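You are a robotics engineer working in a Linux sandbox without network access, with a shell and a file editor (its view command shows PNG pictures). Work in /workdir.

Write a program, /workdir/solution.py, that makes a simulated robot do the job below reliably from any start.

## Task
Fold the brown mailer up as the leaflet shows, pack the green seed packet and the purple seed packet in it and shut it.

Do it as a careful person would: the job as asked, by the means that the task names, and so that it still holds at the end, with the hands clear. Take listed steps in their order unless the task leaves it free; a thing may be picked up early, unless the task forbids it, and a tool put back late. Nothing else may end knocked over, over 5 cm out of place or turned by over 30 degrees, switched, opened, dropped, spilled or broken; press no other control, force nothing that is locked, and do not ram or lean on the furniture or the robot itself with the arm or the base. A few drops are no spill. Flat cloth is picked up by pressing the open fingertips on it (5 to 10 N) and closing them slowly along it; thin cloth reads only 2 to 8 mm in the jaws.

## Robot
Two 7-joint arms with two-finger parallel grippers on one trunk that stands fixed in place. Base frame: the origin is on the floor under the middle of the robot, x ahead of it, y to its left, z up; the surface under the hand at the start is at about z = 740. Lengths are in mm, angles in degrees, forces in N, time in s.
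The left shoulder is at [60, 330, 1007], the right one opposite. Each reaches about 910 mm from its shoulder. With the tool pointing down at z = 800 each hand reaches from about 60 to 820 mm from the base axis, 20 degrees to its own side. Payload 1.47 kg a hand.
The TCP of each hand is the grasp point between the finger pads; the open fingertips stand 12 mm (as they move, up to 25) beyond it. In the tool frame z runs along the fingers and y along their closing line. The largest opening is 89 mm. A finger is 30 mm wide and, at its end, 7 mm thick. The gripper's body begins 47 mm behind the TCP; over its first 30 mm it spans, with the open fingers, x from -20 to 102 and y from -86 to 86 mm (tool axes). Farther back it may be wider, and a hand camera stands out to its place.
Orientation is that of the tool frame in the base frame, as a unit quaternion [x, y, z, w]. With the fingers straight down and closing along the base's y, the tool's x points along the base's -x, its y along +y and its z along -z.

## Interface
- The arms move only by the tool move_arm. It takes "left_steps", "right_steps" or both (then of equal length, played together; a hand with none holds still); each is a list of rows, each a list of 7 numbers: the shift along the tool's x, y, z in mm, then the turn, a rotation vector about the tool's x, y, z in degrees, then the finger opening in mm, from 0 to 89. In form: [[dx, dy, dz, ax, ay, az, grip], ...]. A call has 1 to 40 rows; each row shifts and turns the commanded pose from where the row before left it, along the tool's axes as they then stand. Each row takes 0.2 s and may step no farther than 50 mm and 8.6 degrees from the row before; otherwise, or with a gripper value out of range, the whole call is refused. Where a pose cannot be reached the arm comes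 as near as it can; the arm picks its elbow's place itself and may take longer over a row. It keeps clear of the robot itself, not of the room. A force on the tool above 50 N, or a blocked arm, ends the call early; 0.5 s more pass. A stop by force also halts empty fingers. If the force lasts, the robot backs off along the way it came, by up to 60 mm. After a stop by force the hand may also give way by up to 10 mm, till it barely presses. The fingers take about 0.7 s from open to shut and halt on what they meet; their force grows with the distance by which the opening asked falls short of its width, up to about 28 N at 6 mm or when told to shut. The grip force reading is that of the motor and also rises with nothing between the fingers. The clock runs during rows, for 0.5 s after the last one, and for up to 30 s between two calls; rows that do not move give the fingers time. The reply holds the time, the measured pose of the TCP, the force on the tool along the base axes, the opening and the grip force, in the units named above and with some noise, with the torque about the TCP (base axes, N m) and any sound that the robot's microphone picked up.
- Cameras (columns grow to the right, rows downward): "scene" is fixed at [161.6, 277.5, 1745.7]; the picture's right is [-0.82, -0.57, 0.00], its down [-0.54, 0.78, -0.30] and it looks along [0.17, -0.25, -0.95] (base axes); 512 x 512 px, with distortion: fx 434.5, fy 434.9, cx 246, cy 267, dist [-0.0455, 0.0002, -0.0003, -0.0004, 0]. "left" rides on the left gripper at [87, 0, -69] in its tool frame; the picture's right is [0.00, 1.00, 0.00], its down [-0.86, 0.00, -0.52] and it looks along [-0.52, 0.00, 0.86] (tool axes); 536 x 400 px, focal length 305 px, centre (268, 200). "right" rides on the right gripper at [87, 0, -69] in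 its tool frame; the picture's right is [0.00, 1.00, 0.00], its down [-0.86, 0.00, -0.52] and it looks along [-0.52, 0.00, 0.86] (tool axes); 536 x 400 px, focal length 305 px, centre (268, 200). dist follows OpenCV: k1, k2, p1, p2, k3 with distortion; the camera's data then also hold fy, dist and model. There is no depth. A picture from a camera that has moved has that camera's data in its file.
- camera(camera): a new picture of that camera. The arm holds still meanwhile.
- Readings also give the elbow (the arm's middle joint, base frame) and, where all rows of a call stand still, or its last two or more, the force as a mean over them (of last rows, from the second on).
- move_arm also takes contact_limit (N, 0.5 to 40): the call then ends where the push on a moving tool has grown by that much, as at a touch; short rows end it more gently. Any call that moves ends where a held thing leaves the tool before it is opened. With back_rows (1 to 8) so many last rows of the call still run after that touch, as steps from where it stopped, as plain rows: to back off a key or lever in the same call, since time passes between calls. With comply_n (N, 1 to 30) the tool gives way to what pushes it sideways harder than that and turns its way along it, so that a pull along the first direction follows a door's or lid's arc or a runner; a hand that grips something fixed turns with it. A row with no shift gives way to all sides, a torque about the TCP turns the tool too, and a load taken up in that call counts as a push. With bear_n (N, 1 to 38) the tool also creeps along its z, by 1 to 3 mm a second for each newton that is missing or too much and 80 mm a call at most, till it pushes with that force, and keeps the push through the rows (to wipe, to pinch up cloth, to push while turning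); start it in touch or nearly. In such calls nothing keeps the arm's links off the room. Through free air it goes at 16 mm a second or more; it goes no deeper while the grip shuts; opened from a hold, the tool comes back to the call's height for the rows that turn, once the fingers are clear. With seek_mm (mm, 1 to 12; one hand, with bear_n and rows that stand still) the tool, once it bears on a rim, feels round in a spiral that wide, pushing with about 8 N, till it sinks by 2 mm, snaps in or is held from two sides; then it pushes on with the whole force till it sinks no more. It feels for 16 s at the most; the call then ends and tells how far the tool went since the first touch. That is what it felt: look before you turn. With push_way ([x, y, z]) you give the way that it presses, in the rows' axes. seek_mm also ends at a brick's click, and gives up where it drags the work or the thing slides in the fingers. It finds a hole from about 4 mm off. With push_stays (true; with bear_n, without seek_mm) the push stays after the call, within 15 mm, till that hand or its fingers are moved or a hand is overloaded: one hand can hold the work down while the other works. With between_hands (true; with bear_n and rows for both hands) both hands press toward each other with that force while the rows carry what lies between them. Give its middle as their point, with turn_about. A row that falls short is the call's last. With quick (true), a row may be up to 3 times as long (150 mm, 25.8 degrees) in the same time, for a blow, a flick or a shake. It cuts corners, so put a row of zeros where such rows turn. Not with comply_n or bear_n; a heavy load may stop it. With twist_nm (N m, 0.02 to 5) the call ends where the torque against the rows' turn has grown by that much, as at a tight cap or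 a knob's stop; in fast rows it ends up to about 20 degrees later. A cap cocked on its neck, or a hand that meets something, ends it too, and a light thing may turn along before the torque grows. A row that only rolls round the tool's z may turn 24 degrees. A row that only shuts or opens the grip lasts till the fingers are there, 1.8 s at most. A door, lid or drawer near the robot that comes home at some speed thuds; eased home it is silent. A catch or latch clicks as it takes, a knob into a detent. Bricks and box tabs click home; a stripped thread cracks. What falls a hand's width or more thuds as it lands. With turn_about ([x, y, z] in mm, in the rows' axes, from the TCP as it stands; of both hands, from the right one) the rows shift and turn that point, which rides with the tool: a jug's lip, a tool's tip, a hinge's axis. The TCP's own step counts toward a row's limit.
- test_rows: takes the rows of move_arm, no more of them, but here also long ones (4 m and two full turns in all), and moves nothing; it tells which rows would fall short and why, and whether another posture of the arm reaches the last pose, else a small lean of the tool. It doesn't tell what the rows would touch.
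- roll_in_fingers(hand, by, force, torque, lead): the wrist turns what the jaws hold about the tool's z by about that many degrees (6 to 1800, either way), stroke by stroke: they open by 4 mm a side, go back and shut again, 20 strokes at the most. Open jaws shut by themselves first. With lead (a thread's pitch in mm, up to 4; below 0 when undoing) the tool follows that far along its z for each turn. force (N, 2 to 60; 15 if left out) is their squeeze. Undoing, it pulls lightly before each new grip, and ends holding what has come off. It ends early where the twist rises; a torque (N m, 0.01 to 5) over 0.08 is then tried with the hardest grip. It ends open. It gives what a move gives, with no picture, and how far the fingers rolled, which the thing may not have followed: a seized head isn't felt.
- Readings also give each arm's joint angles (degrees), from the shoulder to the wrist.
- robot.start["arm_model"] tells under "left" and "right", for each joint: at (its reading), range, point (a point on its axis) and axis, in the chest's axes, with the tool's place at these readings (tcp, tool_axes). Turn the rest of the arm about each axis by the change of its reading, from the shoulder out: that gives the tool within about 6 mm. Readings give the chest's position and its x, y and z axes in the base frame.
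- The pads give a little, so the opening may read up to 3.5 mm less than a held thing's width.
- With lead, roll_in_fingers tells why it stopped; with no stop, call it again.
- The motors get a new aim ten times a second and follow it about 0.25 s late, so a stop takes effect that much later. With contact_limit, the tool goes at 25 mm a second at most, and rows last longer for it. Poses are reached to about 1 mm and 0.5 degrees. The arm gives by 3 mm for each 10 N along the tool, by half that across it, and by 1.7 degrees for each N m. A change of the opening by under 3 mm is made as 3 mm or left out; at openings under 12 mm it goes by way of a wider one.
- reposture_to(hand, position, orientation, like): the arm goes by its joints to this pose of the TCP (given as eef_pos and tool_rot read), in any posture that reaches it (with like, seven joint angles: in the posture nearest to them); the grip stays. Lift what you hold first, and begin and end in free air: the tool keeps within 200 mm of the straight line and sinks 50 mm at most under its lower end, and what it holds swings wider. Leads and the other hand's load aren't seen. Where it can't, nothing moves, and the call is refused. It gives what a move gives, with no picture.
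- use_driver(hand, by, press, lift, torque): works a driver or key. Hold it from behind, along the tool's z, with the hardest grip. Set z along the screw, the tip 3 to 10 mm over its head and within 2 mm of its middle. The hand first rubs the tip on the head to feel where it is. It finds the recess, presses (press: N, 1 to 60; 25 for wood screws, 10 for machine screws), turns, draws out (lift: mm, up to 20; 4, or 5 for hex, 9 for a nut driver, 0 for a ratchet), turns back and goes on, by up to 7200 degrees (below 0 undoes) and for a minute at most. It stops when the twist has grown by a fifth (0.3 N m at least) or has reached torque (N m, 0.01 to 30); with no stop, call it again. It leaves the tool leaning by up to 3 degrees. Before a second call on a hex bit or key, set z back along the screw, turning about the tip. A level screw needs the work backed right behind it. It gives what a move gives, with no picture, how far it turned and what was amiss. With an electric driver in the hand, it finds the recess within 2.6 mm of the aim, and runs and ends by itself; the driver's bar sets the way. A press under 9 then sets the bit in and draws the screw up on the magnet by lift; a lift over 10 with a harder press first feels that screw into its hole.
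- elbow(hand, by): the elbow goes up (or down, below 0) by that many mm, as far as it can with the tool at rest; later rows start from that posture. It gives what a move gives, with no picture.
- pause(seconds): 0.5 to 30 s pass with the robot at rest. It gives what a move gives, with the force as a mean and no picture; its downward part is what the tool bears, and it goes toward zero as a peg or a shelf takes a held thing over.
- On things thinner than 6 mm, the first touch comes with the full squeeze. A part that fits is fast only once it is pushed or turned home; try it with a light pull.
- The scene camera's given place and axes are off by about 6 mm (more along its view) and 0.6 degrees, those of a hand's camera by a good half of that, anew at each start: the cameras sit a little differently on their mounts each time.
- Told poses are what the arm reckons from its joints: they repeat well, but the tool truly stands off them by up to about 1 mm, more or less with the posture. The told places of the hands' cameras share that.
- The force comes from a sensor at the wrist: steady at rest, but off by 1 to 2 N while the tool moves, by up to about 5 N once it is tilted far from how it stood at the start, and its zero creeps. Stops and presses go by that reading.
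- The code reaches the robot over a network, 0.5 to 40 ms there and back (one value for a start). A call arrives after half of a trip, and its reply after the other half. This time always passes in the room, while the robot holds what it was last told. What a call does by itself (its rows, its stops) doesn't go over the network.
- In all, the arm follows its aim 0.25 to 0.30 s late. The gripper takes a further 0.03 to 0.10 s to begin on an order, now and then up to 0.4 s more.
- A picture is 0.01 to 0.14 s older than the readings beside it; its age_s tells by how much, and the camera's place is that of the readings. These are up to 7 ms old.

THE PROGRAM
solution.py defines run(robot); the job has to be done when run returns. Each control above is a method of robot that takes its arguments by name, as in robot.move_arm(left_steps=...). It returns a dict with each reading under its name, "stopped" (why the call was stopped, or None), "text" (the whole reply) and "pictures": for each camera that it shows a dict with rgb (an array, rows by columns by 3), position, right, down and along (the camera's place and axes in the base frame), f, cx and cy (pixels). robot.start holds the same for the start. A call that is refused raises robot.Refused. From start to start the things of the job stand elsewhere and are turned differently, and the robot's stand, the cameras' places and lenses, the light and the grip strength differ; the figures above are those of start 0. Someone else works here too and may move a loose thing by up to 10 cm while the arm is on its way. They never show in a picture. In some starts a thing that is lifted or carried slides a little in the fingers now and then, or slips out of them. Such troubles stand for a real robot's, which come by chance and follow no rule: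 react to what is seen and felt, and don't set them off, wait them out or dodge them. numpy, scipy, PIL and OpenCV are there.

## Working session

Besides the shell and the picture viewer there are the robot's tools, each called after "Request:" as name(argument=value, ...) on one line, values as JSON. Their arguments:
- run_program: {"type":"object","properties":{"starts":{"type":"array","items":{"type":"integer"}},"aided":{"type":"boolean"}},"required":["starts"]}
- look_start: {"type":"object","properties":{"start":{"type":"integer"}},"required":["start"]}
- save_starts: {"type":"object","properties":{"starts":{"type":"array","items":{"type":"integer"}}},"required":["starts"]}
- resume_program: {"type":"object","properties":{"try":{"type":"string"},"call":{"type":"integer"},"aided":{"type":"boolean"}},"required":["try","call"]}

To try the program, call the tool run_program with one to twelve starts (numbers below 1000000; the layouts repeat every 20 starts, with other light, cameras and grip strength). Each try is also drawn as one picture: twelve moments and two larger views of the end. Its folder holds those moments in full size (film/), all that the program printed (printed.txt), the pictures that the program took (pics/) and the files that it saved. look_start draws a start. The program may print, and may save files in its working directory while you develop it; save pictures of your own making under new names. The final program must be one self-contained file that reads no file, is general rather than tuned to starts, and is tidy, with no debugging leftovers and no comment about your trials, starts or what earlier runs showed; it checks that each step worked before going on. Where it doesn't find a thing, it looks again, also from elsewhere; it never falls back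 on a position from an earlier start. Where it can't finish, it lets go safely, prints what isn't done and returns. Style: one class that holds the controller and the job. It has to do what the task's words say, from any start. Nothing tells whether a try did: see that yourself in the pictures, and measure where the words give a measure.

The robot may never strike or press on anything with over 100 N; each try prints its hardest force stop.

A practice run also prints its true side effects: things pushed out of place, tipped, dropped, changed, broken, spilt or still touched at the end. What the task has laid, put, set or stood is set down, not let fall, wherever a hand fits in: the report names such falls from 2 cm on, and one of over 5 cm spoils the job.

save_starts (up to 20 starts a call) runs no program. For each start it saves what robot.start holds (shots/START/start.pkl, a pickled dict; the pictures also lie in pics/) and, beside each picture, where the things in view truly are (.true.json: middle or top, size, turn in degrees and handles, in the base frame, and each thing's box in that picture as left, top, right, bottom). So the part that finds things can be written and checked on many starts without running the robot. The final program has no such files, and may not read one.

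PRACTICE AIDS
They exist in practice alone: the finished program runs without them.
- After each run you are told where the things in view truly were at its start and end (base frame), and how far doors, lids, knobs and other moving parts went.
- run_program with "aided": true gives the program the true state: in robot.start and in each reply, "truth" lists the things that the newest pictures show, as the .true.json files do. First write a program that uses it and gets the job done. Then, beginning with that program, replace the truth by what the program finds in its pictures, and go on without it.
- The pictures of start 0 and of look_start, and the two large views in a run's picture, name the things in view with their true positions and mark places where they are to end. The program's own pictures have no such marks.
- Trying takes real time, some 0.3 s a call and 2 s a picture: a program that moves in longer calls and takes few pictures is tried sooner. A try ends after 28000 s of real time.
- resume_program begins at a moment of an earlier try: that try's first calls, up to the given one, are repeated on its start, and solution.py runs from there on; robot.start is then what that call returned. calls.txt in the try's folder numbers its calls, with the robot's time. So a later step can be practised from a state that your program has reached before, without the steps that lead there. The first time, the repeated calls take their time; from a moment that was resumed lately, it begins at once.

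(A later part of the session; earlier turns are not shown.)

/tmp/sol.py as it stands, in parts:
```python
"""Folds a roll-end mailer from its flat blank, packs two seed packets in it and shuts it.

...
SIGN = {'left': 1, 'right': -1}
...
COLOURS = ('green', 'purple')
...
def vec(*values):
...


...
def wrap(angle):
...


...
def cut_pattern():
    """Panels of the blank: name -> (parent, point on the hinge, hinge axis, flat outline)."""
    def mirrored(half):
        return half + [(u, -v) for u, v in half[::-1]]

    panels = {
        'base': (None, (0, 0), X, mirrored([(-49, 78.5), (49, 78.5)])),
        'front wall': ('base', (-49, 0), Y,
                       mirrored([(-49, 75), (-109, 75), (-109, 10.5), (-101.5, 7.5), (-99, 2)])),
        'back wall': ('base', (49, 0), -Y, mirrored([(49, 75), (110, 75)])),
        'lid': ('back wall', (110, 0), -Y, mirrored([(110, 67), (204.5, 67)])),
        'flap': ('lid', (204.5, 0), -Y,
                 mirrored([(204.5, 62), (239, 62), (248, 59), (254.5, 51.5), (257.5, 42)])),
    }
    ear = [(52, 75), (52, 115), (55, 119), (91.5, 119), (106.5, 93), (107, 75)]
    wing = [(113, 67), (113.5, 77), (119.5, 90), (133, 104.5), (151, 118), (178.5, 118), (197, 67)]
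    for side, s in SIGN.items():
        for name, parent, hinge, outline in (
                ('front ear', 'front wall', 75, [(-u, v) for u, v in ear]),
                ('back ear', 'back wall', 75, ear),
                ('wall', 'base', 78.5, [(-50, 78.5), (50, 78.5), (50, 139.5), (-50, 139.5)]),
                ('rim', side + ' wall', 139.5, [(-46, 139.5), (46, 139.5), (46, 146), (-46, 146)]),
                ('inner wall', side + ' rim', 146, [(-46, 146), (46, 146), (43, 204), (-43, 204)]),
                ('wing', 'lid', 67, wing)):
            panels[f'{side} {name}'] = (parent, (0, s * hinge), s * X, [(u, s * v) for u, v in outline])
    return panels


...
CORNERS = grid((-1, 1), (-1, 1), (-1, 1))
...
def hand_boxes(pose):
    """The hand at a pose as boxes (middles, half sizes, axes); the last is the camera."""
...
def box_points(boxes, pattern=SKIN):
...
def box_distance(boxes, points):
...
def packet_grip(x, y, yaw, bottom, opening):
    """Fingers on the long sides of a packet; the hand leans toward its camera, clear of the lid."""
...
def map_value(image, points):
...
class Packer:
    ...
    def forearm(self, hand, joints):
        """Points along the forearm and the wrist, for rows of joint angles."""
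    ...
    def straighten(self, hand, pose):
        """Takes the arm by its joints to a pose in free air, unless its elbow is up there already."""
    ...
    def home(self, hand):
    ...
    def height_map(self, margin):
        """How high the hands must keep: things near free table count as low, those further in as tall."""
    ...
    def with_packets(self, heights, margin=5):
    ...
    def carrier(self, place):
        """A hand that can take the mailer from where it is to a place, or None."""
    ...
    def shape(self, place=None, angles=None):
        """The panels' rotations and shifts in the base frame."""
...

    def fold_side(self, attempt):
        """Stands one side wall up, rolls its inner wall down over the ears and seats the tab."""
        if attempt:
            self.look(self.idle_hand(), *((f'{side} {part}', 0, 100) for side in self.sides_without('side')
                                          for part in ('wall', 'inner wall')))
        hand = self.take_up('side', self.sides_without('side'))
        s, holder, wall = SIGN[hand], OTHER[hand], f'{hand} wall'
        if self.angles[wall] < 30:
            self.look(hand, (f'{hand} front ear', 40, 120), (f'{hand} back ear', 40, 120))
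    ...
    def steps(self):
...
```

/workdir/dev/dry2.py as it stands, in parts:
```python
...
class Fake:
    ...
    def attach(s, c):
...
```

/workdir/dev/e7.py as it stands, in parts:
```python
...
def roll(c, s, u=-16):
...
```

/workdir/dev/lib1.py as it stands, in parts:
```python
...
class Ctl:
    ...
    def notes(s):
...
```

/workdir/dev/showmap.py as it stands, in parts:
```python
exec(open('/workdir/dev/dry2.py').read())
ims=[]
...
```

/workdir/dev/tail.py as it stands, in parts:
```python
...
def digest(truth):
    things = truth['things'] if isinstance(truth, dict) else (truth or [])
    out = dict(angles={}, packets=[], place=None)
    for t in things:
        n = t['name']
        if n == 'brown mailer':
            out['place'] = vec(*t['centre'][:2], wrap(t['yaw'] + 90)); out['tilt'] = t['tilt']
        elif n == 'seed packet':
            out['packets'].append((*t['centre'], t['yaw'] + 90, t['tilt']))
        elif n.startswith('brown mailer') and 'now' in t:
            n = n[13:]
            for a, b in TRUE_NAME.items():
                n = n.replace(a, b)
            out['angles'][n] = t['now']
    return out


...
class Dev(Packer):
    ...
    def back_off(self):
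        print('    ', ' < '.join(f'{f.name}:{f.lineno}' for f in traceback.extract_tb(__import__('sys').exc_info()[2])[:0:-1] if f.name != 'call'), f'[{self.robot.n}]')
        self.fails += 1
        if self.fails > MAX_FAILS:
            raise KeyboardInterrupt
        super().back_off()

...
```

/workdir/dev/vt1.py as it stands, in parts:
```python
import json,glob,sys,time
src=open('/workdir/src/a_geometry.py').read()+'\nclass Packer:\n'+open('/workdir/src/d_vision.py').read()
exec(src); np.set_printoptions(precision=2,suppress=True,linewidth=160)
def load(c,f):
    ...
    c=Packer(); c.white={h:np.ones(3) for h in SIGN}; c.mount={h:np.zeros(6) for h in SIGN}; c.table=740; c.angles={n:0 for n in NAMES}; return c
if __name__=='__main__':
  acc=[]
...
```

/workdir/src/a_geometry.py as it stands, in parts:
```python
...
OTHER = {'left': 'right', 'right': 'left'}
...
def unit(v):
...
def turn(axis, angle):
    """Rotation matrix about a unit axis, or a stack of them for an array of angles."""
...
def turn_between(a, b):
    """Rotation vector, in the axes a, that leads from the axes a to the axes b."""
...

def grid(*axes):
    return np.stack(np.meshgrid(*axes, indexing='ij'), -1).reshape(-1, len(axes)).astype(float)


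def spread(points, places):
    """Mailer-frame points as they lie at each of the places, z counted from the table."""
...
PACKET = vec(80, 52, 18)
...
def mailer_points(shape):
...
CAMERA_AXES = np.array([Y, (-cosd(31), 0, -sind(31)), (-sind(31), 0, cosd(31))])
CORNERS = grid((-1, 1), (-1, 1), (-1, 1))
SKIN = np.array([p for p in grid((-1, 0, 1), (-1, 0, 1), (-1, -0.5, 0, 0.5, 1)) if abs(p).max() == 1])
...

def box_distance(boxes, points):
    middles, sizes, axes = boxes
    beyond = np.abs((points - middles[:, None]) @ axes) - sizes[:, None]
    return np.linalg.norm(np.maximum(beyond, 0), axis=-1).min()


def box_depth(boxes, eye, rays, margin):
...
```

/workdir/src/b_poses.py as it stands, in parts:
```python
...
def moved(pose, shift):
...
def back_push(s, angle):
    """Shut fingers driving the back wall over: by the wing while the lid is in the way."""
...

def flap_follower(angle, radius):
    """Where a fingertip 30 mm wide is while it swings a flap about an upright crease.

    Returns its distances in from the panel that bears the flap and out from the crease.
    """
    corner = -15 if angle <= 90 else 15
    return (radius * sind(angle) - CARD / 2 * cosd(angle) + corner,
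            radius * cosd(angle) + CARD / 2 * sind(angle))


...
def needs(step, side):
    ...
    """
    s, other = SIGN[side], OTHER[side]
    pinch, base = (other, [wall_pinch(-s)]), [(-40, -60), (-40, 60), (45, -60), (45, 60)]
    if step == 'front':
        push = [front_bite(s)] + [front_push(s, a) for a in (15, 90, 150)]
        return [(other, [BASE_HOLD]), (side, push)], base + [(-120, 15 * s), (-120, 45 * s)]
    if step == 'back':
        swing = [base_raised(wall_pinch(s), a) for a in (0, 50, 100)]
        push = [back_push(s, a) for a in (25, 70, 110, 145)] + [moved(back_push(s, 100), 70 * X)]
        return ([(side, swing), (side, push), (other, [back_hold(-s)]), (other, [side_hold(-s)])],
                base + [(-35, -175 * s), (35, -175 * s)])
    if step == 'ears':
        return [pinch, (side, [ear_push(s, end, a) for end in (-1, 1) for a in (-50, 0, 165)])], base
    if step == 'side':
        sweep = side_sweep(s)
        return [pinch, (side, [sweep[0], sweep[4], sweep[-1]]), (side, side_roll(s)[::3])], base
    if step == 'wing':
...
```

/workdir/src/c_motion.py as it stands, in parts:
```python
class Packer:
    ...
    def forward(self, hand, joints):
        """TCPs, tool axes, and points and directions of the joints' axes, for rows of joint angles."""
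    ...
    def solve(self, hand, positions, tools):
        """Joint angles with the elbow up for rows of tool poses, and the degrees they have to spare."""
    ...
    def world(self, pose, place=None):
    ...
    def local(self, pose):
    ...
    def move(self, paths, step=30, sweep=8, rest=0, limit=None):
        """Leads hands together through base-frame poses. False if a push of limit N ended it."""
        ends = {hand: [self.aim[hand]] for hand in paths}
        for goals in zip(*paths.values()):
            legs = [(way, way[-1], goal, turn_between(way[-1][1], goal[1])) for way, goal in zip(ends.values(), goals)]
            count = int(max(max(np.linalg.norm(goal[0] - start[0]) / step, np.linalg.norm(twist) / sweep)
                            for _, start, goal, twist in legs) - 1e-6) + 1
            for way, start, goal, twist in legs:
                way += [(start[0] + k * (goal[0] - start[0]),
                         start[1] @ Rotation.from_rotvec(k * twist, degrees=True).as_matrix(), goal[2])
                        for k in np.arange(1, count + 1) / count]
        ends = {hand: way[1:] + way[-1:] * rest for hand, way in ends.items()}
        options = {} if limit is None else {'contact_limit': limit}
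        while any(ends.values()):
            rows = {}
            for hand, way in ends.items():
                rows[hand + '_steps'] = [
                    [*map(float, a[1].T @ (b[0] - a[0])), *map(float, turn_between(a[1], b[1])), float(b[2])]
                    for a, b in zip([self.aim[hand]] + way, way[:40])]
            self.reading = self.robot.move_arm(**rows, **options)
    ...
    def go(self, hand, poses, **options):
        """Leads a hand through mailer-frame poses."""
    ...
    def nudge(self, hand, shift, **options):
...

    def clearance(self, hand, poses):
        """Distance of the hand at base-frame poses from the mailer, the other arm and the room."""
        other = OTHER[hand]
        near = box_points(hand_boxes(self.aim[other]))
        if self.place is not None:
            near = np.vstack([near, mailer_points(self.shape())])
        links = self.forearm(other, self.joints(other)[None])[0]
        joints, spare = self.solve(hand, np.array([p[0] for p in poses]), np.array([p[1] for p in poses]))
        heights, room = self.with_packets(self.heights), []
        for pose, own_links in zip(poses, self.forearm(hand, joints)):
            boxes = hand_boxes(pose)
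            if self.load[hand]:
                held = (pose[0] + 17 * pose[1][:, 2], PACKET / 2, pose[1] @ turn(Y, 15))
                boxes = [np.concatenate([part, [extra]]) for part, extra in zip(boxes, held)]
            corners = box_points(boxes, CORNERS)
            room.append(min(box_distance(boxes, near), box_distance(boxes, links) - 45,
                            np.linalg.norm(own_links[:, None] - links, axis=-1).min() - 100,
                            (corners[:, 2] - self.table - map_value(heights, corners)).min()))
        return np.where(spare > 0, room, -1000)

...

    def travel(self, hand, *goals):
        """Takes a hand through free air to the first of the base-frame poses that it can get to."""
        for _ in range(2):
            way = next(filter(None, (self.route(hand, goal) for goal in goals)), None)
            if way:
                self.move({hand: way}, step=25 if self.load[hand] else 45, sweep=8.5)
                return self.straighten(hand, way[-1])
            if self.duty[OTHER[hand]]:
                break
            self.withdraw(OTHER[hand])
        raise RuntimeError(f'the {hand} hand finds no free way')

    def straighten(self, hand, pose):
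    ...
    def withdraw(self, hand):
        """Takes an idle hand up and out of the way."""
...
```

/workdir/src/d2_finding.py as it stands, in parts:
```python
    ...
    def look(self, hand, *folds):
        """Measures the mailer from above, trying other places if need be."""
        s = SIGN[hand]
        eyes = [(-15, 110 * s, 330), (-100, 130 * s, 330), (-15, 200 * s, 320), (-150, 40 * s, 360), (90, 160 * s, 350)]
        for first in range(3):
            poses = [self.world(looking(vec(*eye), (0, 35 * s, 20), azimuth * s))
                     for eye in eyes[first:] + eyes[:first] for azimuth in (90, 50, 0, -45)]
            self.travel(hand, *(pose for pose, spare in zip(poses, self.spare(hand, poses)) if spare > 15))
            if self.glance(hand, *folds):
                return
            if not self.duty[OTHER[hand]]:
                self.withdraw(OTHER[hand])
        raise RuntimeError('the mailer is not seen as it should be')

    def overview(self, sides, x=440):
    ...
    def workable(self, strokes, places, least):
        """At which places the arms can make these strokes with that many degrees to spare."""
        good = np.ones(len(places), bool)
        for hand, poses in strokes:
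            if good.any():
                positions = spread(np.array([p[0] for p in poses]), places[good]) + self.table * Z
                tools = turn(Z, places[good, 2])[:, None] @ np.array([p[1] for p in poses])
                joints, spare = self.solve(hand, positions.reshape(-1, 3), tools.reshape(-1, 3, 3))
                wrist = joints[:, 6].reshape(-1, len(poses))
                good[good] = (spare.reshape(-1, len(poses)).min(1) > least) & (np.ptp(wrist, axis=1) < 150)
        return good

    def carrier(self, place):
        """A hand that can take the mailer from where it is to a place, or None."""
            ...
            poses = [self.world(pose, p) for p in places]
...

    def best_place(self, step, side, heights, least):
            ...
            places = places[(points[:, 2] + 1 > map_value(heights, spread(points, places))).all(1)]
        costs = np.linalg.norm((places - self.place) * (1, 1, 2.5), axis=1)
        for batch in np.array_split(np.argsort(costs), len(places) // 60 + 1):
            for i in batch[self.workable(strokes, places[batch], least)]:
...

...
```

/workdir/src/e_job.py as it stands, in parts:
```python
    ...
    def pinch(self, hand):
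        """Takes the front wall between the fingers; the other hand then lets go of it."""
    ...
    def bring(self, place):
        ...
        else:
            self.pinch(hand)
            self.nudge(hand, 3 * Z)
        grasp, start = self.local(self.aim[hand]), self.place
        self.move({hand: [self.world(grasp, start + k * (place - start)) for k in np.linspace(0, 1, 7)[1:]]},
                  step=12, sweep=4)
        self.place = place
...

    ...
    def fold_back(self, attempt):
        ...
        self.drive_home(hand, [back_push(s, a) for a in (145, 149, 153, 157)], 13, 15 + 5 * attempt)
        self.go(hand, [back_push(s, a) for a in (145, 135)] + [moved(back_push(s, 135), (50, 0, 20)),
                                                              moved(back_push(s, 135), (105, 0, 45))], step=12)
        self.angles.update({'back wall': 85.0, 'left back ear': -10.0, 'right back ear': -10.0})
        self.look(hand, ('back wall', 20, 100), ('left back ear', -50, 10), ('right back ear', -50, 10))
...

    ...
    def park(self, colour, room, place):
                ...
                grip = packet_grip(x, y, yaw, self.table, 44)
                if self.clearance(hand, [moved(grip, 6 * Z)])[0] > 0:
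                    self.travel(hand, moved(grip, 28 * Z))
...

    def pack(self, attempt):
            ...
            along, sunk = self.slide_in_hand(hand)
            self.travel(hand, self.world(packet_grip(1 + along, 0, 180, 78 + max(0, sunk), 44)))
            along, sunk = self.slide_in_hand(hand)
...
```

View /tmp/m1.png

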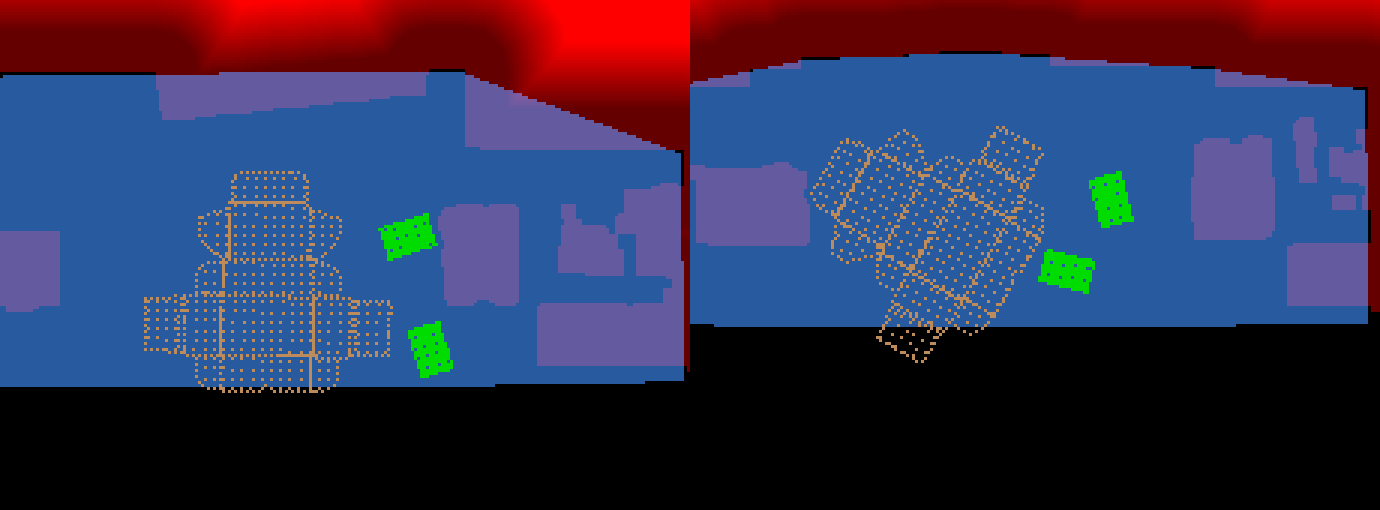

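View /tmp/m.png

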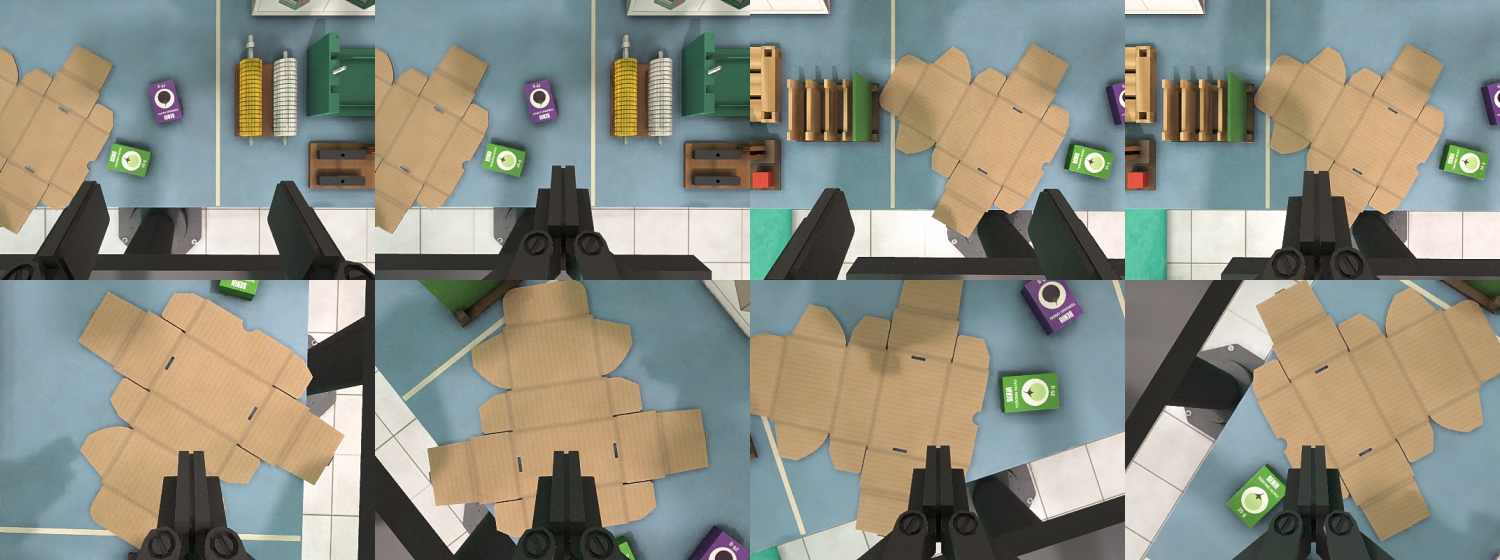

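```bash
cd /workdir; cat > dev/dry3.py <<'E'
exec(open('/workdir/dev/dry2.py').read())
import inspect, traceback
SH={0:(0,0),1:(0,-200),2:(100,-100),3:(0,-200),4:(0,-100),5:(50,0),6:(0,-150),7:(0,0),8:(50,0),9:(0,-100),10:(50,-200),11:(50,-150),12:(100,-50),13:(0,-200),14:(50,-150),15:(50,-200),16:(100,-50),17:(100,-100),18:(100,-100),19:(100,0)}
def layout(s):
    things=[t for f in glob.glob(f'/workdir/shots/{s}/pics/*.true.json') for t in json.load(open(f))['things']]
    m=[t for t in things if t['name']=='brown mailer'][0]; P={tuple(t['centre'][:2]):t['yaw']+90 for t in things if t['name']=='seed packet'}
    d=SH[s]
    for t in things:
        if t['name']=='drive brush': d=(t['centre'][0]-436,t['centre'][1]+173)
    return vec(*m['centre'][:2],wrap(m['yaw']+90)),[vec(*k,v) for k,v in P.items()],d
class F2(Fake):
    def width(s,h,g):
        if g==44: return 52
        if g==0: return 10 if s.c.duty[h] is None and 'fold_side' in s.where else 3
        return g
    def move_arm(s,left_steps=None,right_steps=None,**k):
        s.where=[f.function for f in inspect.stack(0)[1:9] if f.function not in('move','go','nudge','ease')]
        r=None; t=s.t+.5+.2*len(left_steps or right_steps)
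        n=len(left_steps or right_steps)
        for i in range(0,n,3):
            r=super().move_arm(left_steps and left_steps[i:i+3],right_steps and right_steps[i:i+3])
            B={h:hand_boxes(s.P[h]) for h in SIGN}; L={h:s.c.forearm(h,s.q[h][None])[0] for h in SIGN}
            gap=min(box_distance(B['left'],box_points(B['right'])),box_distance(B['right'],box_points(B['left'])))
            arm=min(box_distance(B['left'],L['right'])-45,box_distance(B['right'],L['left'])-45,np.linalg.norm(L['left'][:,None]-L['right'],axis=-1).min()-90)
            pts=np.vstack([box_points(b,CORNERS) for b in B.values()]); H=map_value(s.c.heights,pts); ob=(pts[:,2]-740-H)[H>0].min(initial=99)
            for key,v in (('gap',gap),('arm',arm),('obst',ob)):
                if v<s.mins.get(key,(1e9,))[0]: s.mins[key]=(round(v),'<'.join(s.where[:3]))
        s.t=t; return r
class Dry(Packer):
    def glance(s,h,*f): return True
    def bear(s,*a,**k): pass
    def hold(s,*a): super().hold(*a); return -0.9
    def snap(s,h): return None
    def note_packets(s,v): pass
    def find_packet(s,v,c,b=0): return [(1,s.packets[c])]
    def slide_in_hand(s,h): return 0,0
    def lift_edge(s,*a): super().lift_edge(*a); s.angles['front wall']=18.
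    def bring(s,p): s.notes.append(f'bring{p}{s.carrier(p)[0]}'); super().bring(p)
    def station(s,*a): t=time.time(); h=super().station(*a); s.notes.append(f'{a[0]}:{h[0]}'); return h
    def park(s,c,*a): p=s.packets[c]; super().park(c,*a); s.notes.append(f'PARK{p}->{s.packets[c]}')
def make(n):
    place,P,d=layout(n); c=Dry(F2(pickle.load(open(f'/workdir/shots/{n}/start.pkl','rb')))); c.robot.attach(c); c.robot.where=[]; c.robot.mins={}
    st=pickle.load(open(glob.glob('/workdir/runs/042_start0/state1.pkl')[0],'rb'))
    for h in SIGN: c.straighten(h,c.home(h)); c.robot.P[h]=list(c.aim[h])
    sh=lambda a: np.roll(a,(round(d[0]/5),round(d[1]/5)),(0,1))
    c.blocked,c.support=sh(st['blocked']),sh(st['support']); c.blocked[:30]=False; c.heights=c.height_map(0); c.place=place
    c.packets=dict(zip(COLOURS,P+[vec(600,-60+d[1],0),vec(300,-60+d[1],0)])); c.notes=[]; return c,d,len(P)
if __name__=='__main__':
  for n in map(int,sys.argv[1:]):
    c,d,k=make(n); t0=time.time(); print(f'--- {n} {c.place} d={d} packets {k}')
    try:
        for title,step in c.steps()[1:]: step(0)
    except Exception as e:
        print('  FAIL',title,repr(e),' < '.join(f'{f.name}:{f.lineno}' for f in traceback.extract_tb(e.__traceback__)[:0:-1]))
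    print('  ',' '.join(c.notes)); print('  ',c.robot.mins,f't={c.robot.t:.0f} cpu={time.time()-t0:.0f}',flush=True)
E
export OMP_NUM_THREADS=1 OPENBLAS_NUM_THREADS=1; (python dev/dry3.py 7 0 1 > /tmp/a.txt 2>&1 & python dev/dry3.py 15 17 19 > /tmp/b.txt 2>&1; wait); cat /tmp/a.txt /tmp/b.txt | cut -c1-400
```

```text
--- 7 [341. 143.   2.] d=(0.0, 0.0) packets 2
   IK right -1 1 [ 44.2  74.8   0.   18.5  14.  100.8 135.1] ['move', 'go', 'fold_back', '<module>']
  FAIL fold the back wall up RuntimeError('the right hand finds no free way') travel:748 < look:814 < fold_back:1357
   front:r bring[355. 175.   0.]r back:r
   {'gap': (6, 'lift_edge<lift_edge<fold_front'), 'arm': (34, 'travel<look<fold_front'), 'obst': (99, 'travel<hover<hold')} t=147 cpu=8
--- 0 [304. 152.  -1.] d=(0.0, 0.0) packets 2
   IK right -1 1 [ 44.1  74.8   0.   18.5  14.  100.8 135.1] ['move', 'go', 'fold_back', '<module>']
  FAIL fold the back wall up RuntimeError('the right hand finds no free way') travel:748 < look:814 < fold_back:1357
   bring[325. 145.   0.]l front:r bring[355. 175.   0.]r back:r
   {'gap': (6, 'lift_edge<lift_edge<fold_front'), 'arm': (35, 'travel<look<fold_front'), 'obst': (99, 'travel<hover<hold')} t=161 cpu=8
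--- 1 [348.  59. -11.] d=(0.0, -200.0) packets 2
   front:r back:l ears:r PARK[ 435. -174.  238.]->[ 285.  -320.  -160.9] bring[415.  55.   0.]l ears:l side:r bring[415. -50.  10.]l side:l bring[415.  -5. -20.]l pack:r pack:r bring[430. -50. -10.]l lid:l wing:r lid:l
   {'gap': (0, 'bring<bring<station'), 'arm': (1, 'bring<bring<station'), 'obst': (-34, 'pick<pack<<module>')} t=678 cpu=21
--- 15 [470.  44.  61.] d=(50.0, -200.0) packets 2
  FAIL fold the front wall up RuntimeError('the left hand finds no free way') travel:748 < fold_front:1290
   bring[415.  -5.  60.]r front:l
   {'gap': (202, 'travel<hover<hold'), 'arm': (208, 'travel<hover<hold'), 'obst': (99, 'travel<hover<hold')} t=29 cpu=1
--- 17 [439. 147.  60.] d=(100.0, -100.0) packets 2
   bring[445. 205.  20.]l front:r PARK[397. -29.  76.]->[ 360.  -185.   -59.8] bring[430. 190.  10.]l back:l ears:r bring[430. 145.   0.]l ears:l bring[430. 145.  20.]r side:l bring[430. 145.  10.]r side:r bring[430. 160.  10.]l pack:r pack:r bring[400. 115.  20.]l lid:r wing:l lid:r
   {'gap': (0, 'travel<look<fold_back'), 'arm': (2, 'travel<look<fold_back'), 'obst': (1, 'turn_ears_in<fold_ears<<module>')} t=684 cpu=18
--- 19 [499. 180.  42.] d=(100.0, 0.0) packets 2
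   bring[475. 205.  20.]l front:r bring[460. 205.   0.]l back:l ears:r ears:l bring[460. 205.  30.]r side:l bring[460. 220.  20.]r side:r pack:r pack:r bring[400. 115.  20.]l lid:r wing:l lid:r
   {'gap': (0, 'travel<look<fold_back'), 'arm': (4, 'travel<look<fold_back'), 'obst': (15, 'fold_side<<module>')} t=648 cpu=18
```

```bash
cd /workdir; python - <<'E'
p='src/a_geometry.py'; s=open(p).read()
s=s.replace('''def box_distance(boxes, points):
    middles, sizes, axes = boxes
    beyond = np.abs((points - middles[:, None]) @ axes) - sizes[:, None]
    return np.linalg.norm(np.maximum(beyond, 0), axis=-1).min()
''','''def box_distance(boxes, points):
    """Least distance of the points from the boxes; below zero if one lies inside."""
    middles, sizes, axes = boxes
    beyond = np.abs((points - middles[:, None]) @ axes) - sizes[:, None]
    return (np.linalg.norm(np.maximum(beyond, 0), axis=-1) + np.minimum(beyond.max(-1), 0)).min()
''')
s=s.replace('''def grid(*axes):''','''def between(start, goal, count):
    """Poses in equal steps from start (left out) to goal, all with the goal's opening."""
    twist = turn_between(start[1], goal[1])
    return [(start[0] + k * (goal[0] - start[0]),
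             start[1] @ Rotation.from_rotvec(k * twist, degrees=True).as_matrix(), goal[2])
            for k in np.arange(1, count + 1) / count]


def steps_between(start, goal, step, sweep):
    """How many steps of at most that many mm and degrees lead from one pose to another."""
    return int(max(np.linalg.norm(goal[0] - start[0]) / step,
                   np.linalg.norm(turn_between(start[1], goal[1])) / sweep) - 1e-6) + 1


def grid(*axes):''')
open(p,'w').write(s)
p='src/c_motion.py'; s=open(p).read()
a=s.index("            legs = [(way, way[-1]"); b=s.index("        ends = {hand: way[1:] + way[-1:] * rest")
s=s[:a]+'''            count = max(steps_between(way[-1], goal, step, sweep) for way, goal in zip(ends.values(), goals))
            for way, goal in zip(ends.values(), goals):
                way += between(way[-1], goal, count)
'''+s[b:]
a=s.index("    def clearance(self, hand, poses):"); b=s.index("    def travel(self, hand, *goals):")
s=s[:a]+'''    def clearances(self, hand, poses):
        """For each base-frame pose: the room to the mailer, the other hand, its arm and the table."""
        other = OTHER[hand]
        mailer = np.zeros((1, 3)) if self.place is None else mailer_points(self.shape())
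        fellow, links = box_points(hand_boxes(self.aim[other])), self.forearm(other, self.joints(other)[None])[0]
        joints, spare = self.solve(hand, np.array([p[0] for p in poses]), np.array([p[1] for p in poses]))
        heights = self.with_packets(self.heights)
        for pose, own_links, degrees in zip(poses, self.forearm(hand, joints), spare):
            boxes = hand_boxes(pose)
            if self.load[hand]:
                held = (pose[0] + 17 * pose[1][:, 2], PACKET / 2, pose[1] @ turn(Y, 15))
                boxes = [np.concatenate([part, [extra]]) for part, extra in zip(boxes, held)]
            corners = box_points(boxes, CORNERS)
            arm = min(box_distance(boxes, links) - 45, np.linalg.norm(own_links[:, None] - fellow, axis=-1).min() - 45,
                      np.linalg.norm(own_links[:, None] - links, axis=-1).min() - 100)
            yield vec(box_distance(boxes, mailer), box_distance(boxes, fellow), arm if degrees > 0 else -1000,
                      (corners[:, 2] - self.table - map_value(heights, corners)).min())

    def route(self, hand, goal):
        """A free way to a base-frame pose, or None. The wrist turns as its joints allow."""
        start, first = self.aim[hand], self.joints(hand)
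        last, spare = self.solve(hand, goal[0][None], goal[1][None])
        at_start, at_goal = self.clearances(hand, [start, goal])
        if spare[0] < 3 or at_goal[:3].min() < 0:
            return None

        def free(way):
            # A hand that starts or ends in a tight spot may be as close on its way out or in.
            poses = [p for a, b in zip([start] + way, way) for p in between(a, b, steps_between(a, b, 25, 15))]
            for pose, room in zip(poses, self.clearances(hand, poses)):
                allowed = [ends - 3 + 0.15 * np.linalg.norm(pose[0] - end[0])
                           for ends, end in ((at_start, start), (at_goal, goal))]
                if (room < np.minimum(14, np.minimum(*allowed))).any():
                    return False
            return True

        shares = np.linspace(0, 1, 11)
        tools = self.forward(hand, first + shares[:, None] * (last - first))[1]
        tools = [start[1], *Rotation.from_matrix(tools[1:-1]).as_matrix(), goal[1]]
        for height, aside in ((0, 0), (110, 0), (180, 0), (260, 0), (110, 110), (180, 110), (260, 110),
                              (320, 0), (320, 110), (260, 220), (320, 220)):
            a, b = (p + max(0, self.table + height - p[2]) * Z for p in (start[0], goal[0]))
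            bulge = aside * unit((self.arms[hand]['point'][0] - (a + b) / 2) * (0.3, 1, 0))
            way = [(a + k * (b - a) + min(1, 4 * k, 4 - 4 * k) * bulge, tool, goal[2] if k else start[2])
                   for k, tool in zip(shares, tools)] + [goal]
            if free(way):
                return [pose for pose, before in zip(way, [start] + way)
                        if np.linalg.norm(pose[0] - before[0]) > 0.1 or pose[1] is not before[1]] or [goal]
        return None

'''+s[b:]
open(p,'w').write(s)
p='src/e_job.py'; s=open(p).read()
s=s.replace("if self.clearance(hand, [moved(grip, 6 * Z)])[0] > 0:","if next(self.clearances(hand, [moved(grip, 6 * Z)])).min() > 0:")
s=s.replace('''        self.go(hand, [back_push(s, a) for a in (145, 135)] + [moved(back_push(s, 135), (50, 0, 20)),
                                                              moved(back_push(s, 135), (105, 0, 45))], step=12)
''','''        self.go(hand, back_retreat(s), step=12)
''')
s=s.replace('''        grasp, start = self.local(self.aim[hand]), self.place
''','''        self.withdraw(OTHER[hand])
        grasp, start = self.local(self.aim[hand]), self.place
''')
s=s.replace('''            self.pinch(hand)
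            self.nudge(hand, 3 * Z)
        self.withdraw(OTHER[hand])
''','''            self.pinch(hand)
        self.withdraw(OTHER[hand])
        if not flat:
            self.nudge(hand, 3 * Z)
''')
open(p,'w').write(s)
p='src/b_poses.py'; s=open(p).read()
s=s.replace('''def flap_follower(''','''def back_retreat(s):
    return [moved(back_push(s, 135), shift) for shift in ((0, 0, 0), (50, 20 * s, 20), (105, 60 * s, 45))]


def flap_follower(''')
s=s.replace("+ [moved(back_push(s, 100), 70 * X)]","+ back_retreat(s)[1:]")
open(p,'w').write(s)
E
cat > dev/dryall.sh <<'E'
export OMP_NUM_THREADS=1 OPENBLAS_NUM_THREADS=1; cd /workdir
A=""; B=""; i=0; for s in ${@:-0 1 2 3 4 5 6 7 8 9 10 11 12 13 14 15 16 17 18 19}; do if [ $((i%2)) = 0 ]; then A="$A $s"; else B="$B $s"; fi; i=$((i+1)); done
python dev/dry3.py $A > /tmp/a.txt 2>&1 & python dev/dry3.py $B > /tmp/b.txt 2>&1; wait; cat /tmp/a.txt /tmp/b.txt | sed 's/\. / /g; s/\.\]/]/g; s/  */ /g; s/<<module>//g' | tr -d "'" | cut -c1-330
E
bash dev/dryall.sh 7 0 1 15 17 19
```

```text
--- 7 [341 143 2] d=(0.0, 0.0) packets 2
 FAIL turn the first two ears in RuntimeError(the left hand finds no free way) travel:769 < turn_ears_in:1414 < fold_ears:1402
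 front:r bring[355 175 0]r back:r bring[370 190 0]r ears:l
 {gap: (6, lift_edge<lift_edge<fold_front), arm: (34, travel<look<fold_front), obst: (99, travel<hover<hold)} t=177 cpu=6
--- 1 [348 59 -11] d=(0.0, -200.0) packets 2
 FAIL pack the green packet RuntimeError(the right hand finds no free way) travel:769 < pack:1597
 front:r back:l ears:r PARK[ 435 -174 238]->[ 285 -320 -160.9] bring[415 55 0]l ears:l side:r bring[415 -50 10]l side:l bring[415 -5 -20]l pack:r
 {gap: (6, lift_edge<lift_edge<fold_front), arm: (20, travel<look<fold_front), obst: (-34, pick<pack)} t=495 cpu=19
--- 17 [439 147 60] d=(100.0, -100.0) packets 2
 bring[445 205 20]l front:r PARK[397 -29 76]->[ 360 -185 -59.8] bring[430 190 10]l back:l ears:r bring[430 145 0]l ears:l bring[430 145 20]r side:l bring[430 145 10]r side:r bring[430 160 10]l pack:r pack:r bring[400 115 20]l lid:r wing:l lid:r
 {gap: (6, lift_edge<lift_edge<fold_front), arm: (-2, travel<look<pack), obst: (1, turn_ears_in<fold_ears)} t=711 cpu=22
--- 0 [304 152 -1] d=(0.0, 0.0) packets 2
 bring[325 145 0]l front:r bring[355 175 0]r back:r bring[370 175 0]r ears:l bring[385 175 0]r ears:r bring[400 220 0]l side:r bring[415 160 20]l side:l bring[430 175 20]r pack:r pack:r bring[400 115 20]l lid:r wing:l lid:r
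 {gap: (6, lift_edge<lift_edge<fold_front), arm: (7, travel<look<pack), obst: (15, fold_side)} t=703 cpu=24
--- 15 [470 44 61] d=(50.0, -200.0) packets 2
 FAIL fold the front wall up RuntimeError(the left hand finds no free way) travel:769 < fold_front:1313
 bring[415 -5 60]r front:l
 {gap: (202, travel<hover<hold), arm: (208, travel<hover<hold), obst: (99, travel<hover<hold)} t=29 cpu=1
--- 19 [499 180 42] d=(100.0, 0.0) packets 2
 FAIL turn the other two ears in RuntimeError(the left hand finds no free way) travel:769 < turn_ears_in:1414 < fold_ears:1402
 bring[475 205 20]l front:r bring[460 205 0]l back:l ears:r ears:l
 {gap: (6, lift_edge<lift_edge<fold_front), arm: (10, travel<look<fold_front), obst: (98, turn_ears_in<fold_ears)} t=236 cpu=8
```

```bash
cd /workdir; python - <<'E'
p='dev/dry3.py'; s=open(p).read()
s=s.replace("    def bring(s,p):","""    def travel(s,h,*g):
        try: super().travel(h,*g)
        except RuntimeError:
            for goal in g[:2]:
                print('   from',s.local(s.aim[h])[0],s.joints(h),'to',s.local(goal)[0],s.solve(h,goal[0][None],goal[1][None]),*s.clearances(h,[s.aim[h],goal]),'other',s.local(s.aim[OTHER[h]])[0],s.duty)
            raise
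    def bring(s,p):""")
open(p,'w').write(s)
E
bash dev/dryall.sh 7 1 15 19 | grep -v "gap\|FAIL"
```

```text
--- 7 [341 143 2] d=(0.0, 0.0) packets 2
 from [-10.6 47.6 238.2] [ 28.9 -27.2 0 141.1 -17.3 73 125.4] to [ 84.7 148.3 97.2] (array([[-21.9, 11.5, 0 , 132 , 46.1, 65.7, 127.2]]), array([47.8])) [ 65.5 36.7 51.9 212.2] [ 18 178.9 211.1 77.8] other [-49 -46.3 54.4] {left: None, right: pinch}
 front:r bring[355 175 0]r back:r bring[370 190 0]r ears:l
--- 15 [470 44 61] d=(50.0, -200.0) packets 2
 from [325.6 286.1 330 ] [-18.4 -38.1 0 133.2 0 84.9 -18.4] to [-71.1 30 83.9] (array([[ 53.2, 14.7, 0 , 123.8, -3.4, 42.5, 25.7]]), array([37.5])) [360.2 235.8 228.9 217.9] [ 68.8 54.2 -42.1 71.7] other [39.9 -0 14.1] {left: None, right: press}
 bring[415 -5 60]r front:l
--- 1 [348 59 -11] d=(0.0, -200.0) packets 2
 from [ -5.8 -165 56.5] [ 32 -7.6 0 160.9 -35 20.8 -95.7] to [ -4.8 0 106.5] (array([[ 47.2, 8.6, 0 , 129.9, -22.9, 37.8, -95 ]]), array([32.8])) [ 38.8 459.4 472 31.9] [ 9.4 298.4 323.1 81.9] other [-225.2 370.3 330 ] {left: None, right: None}
 front:r back:l ears:r PARK[ 435 -174 238]->[ 285 -320 -160.9] bring[415 55 0]l ears:l side:r bring[415 -50 10]l side:l bring[415 -5 -20]l pack:r
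--- 19 [499 180 42] d=(100.0, 0.0) packets 2
 from [-10.6 47.6 238.2] [ 20.5 -11.9 0 128.4 -18.6 68.3 118.6] to [ 84.7 148.3 97.2] (array([[-20.1, 25.1, 0 , 112.2, 45.2, 69.2, 133 ]]), array([42])) [ 65.5 37.1 53.3 212.2] [ 18 178.1 210.7 77.8] other [-49 -46.3 51.4] {left: None, right: pinch}
 bring[475 205 20]l front:r bring[460 205 0]l back:l ears:r ears:l
```

```bash
cd /workdir; python - <<'E'
p='src/c_motion.py'; s=open(p).read()
s=s.replace("if spare[0] < 3 or at_goal[:3].min() < 0:","if spare[0] < 3 or (at_goal[:3] < (0, 0, 12)).any():")
a=s.index("        for height, aside in ((0, 0), (110, 0)"); b=s.index("            if free(way):")
s=s[:a]+'''        for back, height, aside in ((0, 0, 0), (0, 110, 0), (0, 180, 0), (70, 0, 0), (70, 180, 0), (0, 260, 0),
                                    (0, 180, 110), (70, 260, 0), (70, 180, 110), (0, 260, 110), (70, 260, 110),
                                    (0, 320, 0), (0, 320, 110), (70, 260, 220), (0, 320, 220)):
            out, into = (moved(p, -back * (p[0][2] < self.table + 180) * p[1][:, 2]) for p in (start, goal))
            a, b = (p + max(0, self.table + height - p[2]) * Z for p in (out[0], into[0]))
            bulge = aside * unit((self.arms[hand]['point'][0] - (a + b) / 2) * (0.3, 1, 0))
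            way = [(a + k * (b - a) + min(1, 4 * k, 4 - 4 * k) * bulge, tool, goal[2] if k else start[2])
                   for k, tool in zip(shares, tools)]
            way = [out, *way, into, goal]
'''+s[b:]
open(p,'w').write(s)
p='src/d2_finding.py'; s=open(p).read()
s=s.replace('''        for first in range(3):
            poses = [self.world(looking''','''        if not self.duty[OTHER[hand]]:
            self.withdraw(OTHER[hand])
        for first in range(3):
            poses = [self.world(looking''')
s=s.replace('''                return
            if not self.duty[OTHER[hand]]:
                self.withdraw(OTHER[hand])
        raise''','''                return
        raise''')
a=s.index("        good = np.ones(len(places), bool)\n        for hand, poses in strokes:"); b=s.index("    def carrier(self, place):")
s=s[:a]+'''        good, limbs = np.ones(len(places), bool), {hand: [] for hand in SIGN}
        for hand, poses in strokes:
            positions = (spread(np.array([p[0] for p in poses]), places) + self.table * Z).reshape(-1, 3)
            tools = (turn(Z, places[:, 2])[:, None] @ np.array([p[1] for p in poses])).reshape(-1, 3, 3)
            joints, spare = self.solve(hand, positions, tools)
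            good &= spare.reshape(len(places), -1).min(1) > least
            good &= np.ptp(joints[:, 6].reshape(len(places), -1), axis=1) < 150
            if not good.any():
                return good
            body = positions[:, None] + HAND_BALLS @ tools.transpose(0, 2, 1)
            limbs[hand].append(np.concatenate([self.forearm(hand, joints), body], 1)
                               .reshape(len(places), len(poses), -1, 3))
        for hand in SIGN if all(limbs.values()) else ():
            arm, other = np.concatenate(limbs[hand], 1)[:, :, :6], np.concatenate(limbs[OTHER[hand]], 1)
            gaps = arm.reshape(len(places), -1, 1, 3) - other.reshape(len(places), 1, -1, 3)
            good &= np.linalg.norm(gaps, axis=-1).min((1, 2)) > 110 + least
        return good

'''+s[b:]
s=s.replace('''        costs = np.linalg.norm((places - self.place) * (1, 1, 2.5), axis=1)
''','''        if not len(places):
            return None
        costs = np.linalg.norm((places - self.place) * (1, 1, 2.5), axis=1)
''')
open(p,'w').write(s)
p='src/a_geometry.py'; s=open(p).read()
s=s.replace('''CORNERS = grid(''','''HAND_BALLS = np.array([(0, -30, -60), (0, 30, -60), (55, 0, -85), (0, 0, -130), (0, 0, -200)])
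CORNERS = grid(''')
open(p,'w').write(s)
p='src/e_job.py'; s=open(p).read()
s=s.replace("self.travel(hand, self.world(packet_grip(1 + along, 0, 180, 78 + max(0, sunk), 44)))","self.travel(hand, self.world(packet_grip(along - 12, 0, 180, 82 + max(0, sunk), 44)))")
open(p,'w').write(s)
E
bash dev/dryall.sh
```

```text
--- 0 [304 152 -1] d=(0.0, 0.0) packets 2
 FAIL fold the back wall up RuntimeError(there is no room on the table for this step) station:1055 < station:45 < fold_back:1367
 bring[325 145 0]l front:r
 {gap: (6, lift_edge<lift_edge<fold_front), arm: (35, travel<travel<look), obst: (99, travel<travel<hover)} t=86 cpu=10
--- 2 [457 101 26] d=(100.0, -100.0) packets 2
 FAIL fold the back wall up RuntimeError(there is no room on the table for this step) station:1055 < station:45 < fold_back:1367
 bring[460 130 10]l front:r
 {gap: (6, lift_edge<lift_edge<fold_front), arm: (12, let_go<fold_front), obst: (99, travel<travel<hover)} t=89 cpu=10
--- 4 [373 126 12] d=(0.0, -100.0) packets 2
 FAIL fold the back wall up RuntimeError(there is no room on the table for this step) station:1055 < station:45 < fold_back:1367
 front:r
 {gap: (6, lift_edge<lift_edge<fold_front), arm: (15, travel<travel<look), obst: (99, travel<travel<hover)} t=74 cpu=9
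--- 6 [354 115 -20] d=(0, -150) packets 2
 from [ 160.4 -510.9 330 ] [-18.5 -38.1 0 133.2 0 84.9 -18.5] to [-71.1 -30 83.9] (array([[ 64.6, 15.6, 0 , 122.9, -3.8, 41.4, -2.5]]), array([36.4])) [422.8 422.9 415.8 217.9] [68.8 54.2 4.9 71.7] other [39.9 -0 14.1] {left: press, right: None}
 FAIL fold the front wall up RuntimeError(the right hand finds no free way) travel:773 < travel:39 < fold_front:1327
 front:r
 {gap: (407, travel<travel<hover), arm: (402, travel<travel<hover), obst: (99, travel<travel<hover)} t=11 cpu=1
--- 8 [431 212 7] d=(50.0, 0.0) packets 2
 FAIL fold the back wall up RuntimeError(there is no room on the table for this step) station:1055 < station:45 < fold_back:1367
 front:r
 {gap: (6, lift_edge<lift_edge<fold_front), arm: (14, lift_edge<lift_edge<fold_front), obst: (99, travel<travel<hover)} t=72 cpu=10
--- 10 [436 16 -13] d=(50, -200) packets 2
 FAIL fold the back wall up RuntimeError(there is no room on the table for this step) station:1055 < station:45 < fold_back:1367
 bring[430 10 -10]l front:r
 {gap: (6, lift_edge<lift_edge<fold_front), arm: (19, travel<travel<look), obst: (99, travel<travel<hover)} t=86 cpu=10
--- 12 [486 199 -30] d=(100.0, -50.0) packets 2
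 from [ 12.7 -647.6 330 ] [-18.5 -38.1 0 133.2 -0 84.9 -18.5] to [-71.1 -30 83.9] (array([[ 61.8, 34.9, 0 , 92.7, -3 , 51.6, -16.4]]), array([46.6])) [503.2 569.8 534.7 217.9] [ 68.8 54.2 -15.5 71.7] other [39.9 -0 14.1] {left: press, right: None}
 FAIL fold the front wall up RuntimeError(the right hand finds no free way) travel:773 < travel:39 < fold_front:1327
 bring[430 220 -10]l front:r
 {gap: (485, travel<travel<hover), arm: (506, travel<travel<hover), obst: (99, travel<travel<hover)} t=26 cpu=1
--- 14 [407 93 -28] d=(50, -150) packets 2
 from [ 112.1 -512.6 330 ] [-18.5 -38.1 0 133.2 0 84.9 -18.4] to [-71.1 -30 83.9] (array([[ 59.1, 16.9, 0 , 121 , -3.7, 41.7, -8.1]]), array([36.7])) [413.6 434.3 418 217.9] [68.8 54.2 -6.4 71.7] other [39.9 -0 14.1] {left: press, right: None}
 FAIL fold the front wall up RuntimeError(the right hand finds no free way) travel:773 < travel:39 < fold_front:1327
 bring[400 100 -20]l front:r
 {gap: (345, travel<travel<hover), arm: (378, travel<travel<hover), obst: (99, travel<travel<hover)} t=26 cpu=1
--- 16 [494 169 -3] d=(100.0, -50.0) packets 2
 FAIL fold the back wall up RuntimeError(there is no room on the table for this step) station:1055 < station:45 < fold_back:1367
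 bring[460 175 0]l front:r
 {gap: (6, lift_edge<lift_edge<fold_front), arm: (-1, fold_front), obst: (99, travel<travel<hover)} t=87 cpu=10
--- 18 [428 153 -24] d=(100.0, -100.0) packets 2
 from [ 2.2 -588.6 330 ] [-18.4 -38.1 0 133.2 -0 84.9 -18.4] to [-71.1 -30 83.9] (array([[ 58.8, 25.8, 0 , 107.5, -3.2, 45.9, -19 ]]), array([40.9])) [458.8 519.8 494.9 217.9] [68.8 54.2 -4.6 71.7] other [39.9 -0 14.1] {left: press, right: None}
 FAIL fold the front wall up RuntimeError(the right hand finds no free way) travel:773 < travel:39 < fold_front:1327
 bring[430 160 -10]l front:r
 {gap: (426, travel<travel<hover), arm: (452, travel<travel<hover), obst: (99, travel<travel<hover)} t=26 cpu=1
--- 1 [348 59 -11] d=(0.0, -200.0) packets 2
 FAIL fold the back wall up RuntimeError(there is no room on the table for this step) station:1055 < station:45 < fold_back:1367
 front:r
 {gap: (6, lift_edge<lift_edge<fold_front), arm: (20, travel<travel<look), obst: (94, travel<travel<hover)} t=72 cpu=8
--- 3 [352 25 36] d=(0.0, -200.0) packets 2
 from [203.8 373.1 330 ] [-18.5 -38.1 0 133.2 0 84.9 -18.5] to [-71.1 30 83.9] (array([[ 60.4, 1 , 0 , 142.3, -4.2, 36.8, 3.7]]), array([31.8])) [365.2 292.5 294.7 217.9] [68.8 54.2 6.5 71.7] other [39.9 0 14.1] {left: None, right: press}
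 FAIL fold the front wall up RuntimeError(the left hand finds no free way) travel:773 < travel:39 < fold_front:1327
 bring[340 -5 30]r front:l
 {gap: (216, travel<travel<hover), arm: (259, travel<travel<hover), obst: (99, travel<travel<hover)} t=28 cpu=1
--- 5 [425 211 32] d=(50.0, 0.0) packets 2
 FAIL fold the back wall up RuntimeError(there is no room on the table for this step) station:1055 < station:45 < fold_back:1367
 bring[430 235 20]l front:r
 {gap: (6, lift_edge<lift_edge<fold_front), arm: (25, travel<travel<look), obst: (99, travel<travel<hover)} t=86 cpu=9
--- 7 [341 143 2] d=(0.0, 0.0) packets 2
 FAIL fold the back wall up RuntimeError(there is no room on the table for this step) station:1055 < station:45 < fold_back:1367
 front:r
 {gap: (6, lift_edge<lift_edge<fold_front), arm: (34, travel<travel<look), obst: (99, travel<travel<hover)} t=72 cpu=8
--- 9 [308 130 12] d=(0.0, -100.0) packets 2
 FAIL fold the back wall up RuntimeError(there is no room on the table for this step) station:1055 < station:45 < fold_back:1367
 bring[325 130 10]l front:r
 {gap: (6, lift_edge<lift_edge<fold_front), arm: (45, lift_edge<lift_edge<fold_front), obst: (99, travel<travel<hover)} t=86 cpu=8
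--- 11 [420 81 -29] d=(50.0, -150.0) packets 2
 from [ 112.1 -512.6 330 ] [-18.5 -38.1 0 133.2 -0 84.9 -18.5] to [-71.1 -30 83.9] (array([[ 59.1, 16.9, 0 , 121 , -3.7, 41.7, -8.1]]), array([36.7])) [413.6 434.3 418.1 217.9] [68.8 54.2 -6.3 71.7] other [39.9 -0 14.1] {left: press, right: None}
 FAIL fold the front wall up RuntimeError(the right hand finds no free way) travel:773 < travel:39 < fold_front:1327
 bring[400 100 -20]l front:r
 {gap: (345, travel<travel<hover), arm: (378, travel<travel<hover), obst: (99, travel<travel<hover)} t=26 cpu=1
--- 13 [366 72 10] d=(0.0, -200.0) packets 2
 FAIL fold the back wall up RuntimeError(there is no room on the table for this step) station:1055 < station:45 < fold_back:1367
 bring[370 70 0]l front:r
 {gap: (6, lift_edge<lift_edge<fold_front), arm: (32, travel<travel<look), obst: (99, travel<travel<hover)} t=84 cpu=8
--- 15 [470 44 61] d=(50.0, -200.0) packets 2
 from [-10.6 47.6 238.2] [ 43 -1 0 115.3 -12.8 78.5 147.4] to [-71.1 30 83.9] (array([[ 45 , -1.3, 0 , 145.5, -3.6, 34.4, -32 ]]), array([29.4])) [208.8 113 30 212.2] [68.8 54.2 65 71.7] other [39.9 0 14.1] {left: None, right: press}
 FAIL fold the front wall up RuntimeError(the left hand finds no free way) travel:773 < travel:39 < fold_front:1327
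 bring[415 40 10]l front:l
 {gap: (61, travel<travel<hover), arm: (19, travel<travel<hover), obst: (99, travel<travel<hover)} t=30 cpu=2
--- 17 [439 147 60] d=(100.0, -100.0) packets 2
 FAIL fold the back wall up RuntimeError(there is no room on the table for this step) station:1055 < station:45 < fold_back:1367
 bring[445 205 20]l front:r
 {gap: (6, lift_edge<lift_edge<fold_front), arm: (28, travel<travel<look), obst: (99, travel<travel<hover)} t=88 cpu=8
--- 19 [499 180 42] d=(100.0, 0.0) packets 2
 FAIL fold the back wall up RuntimeError(there is no room on the table for this step) station:1055 < station:45 < fold_back:1367
 bring[475 205 20]l front:r
 {gap: (6, lift_edge<lift_edge<fold_front), arm: (23, travel<travel<look), obst: (99, travel<travel<hover)} t=86 cpu=9
```

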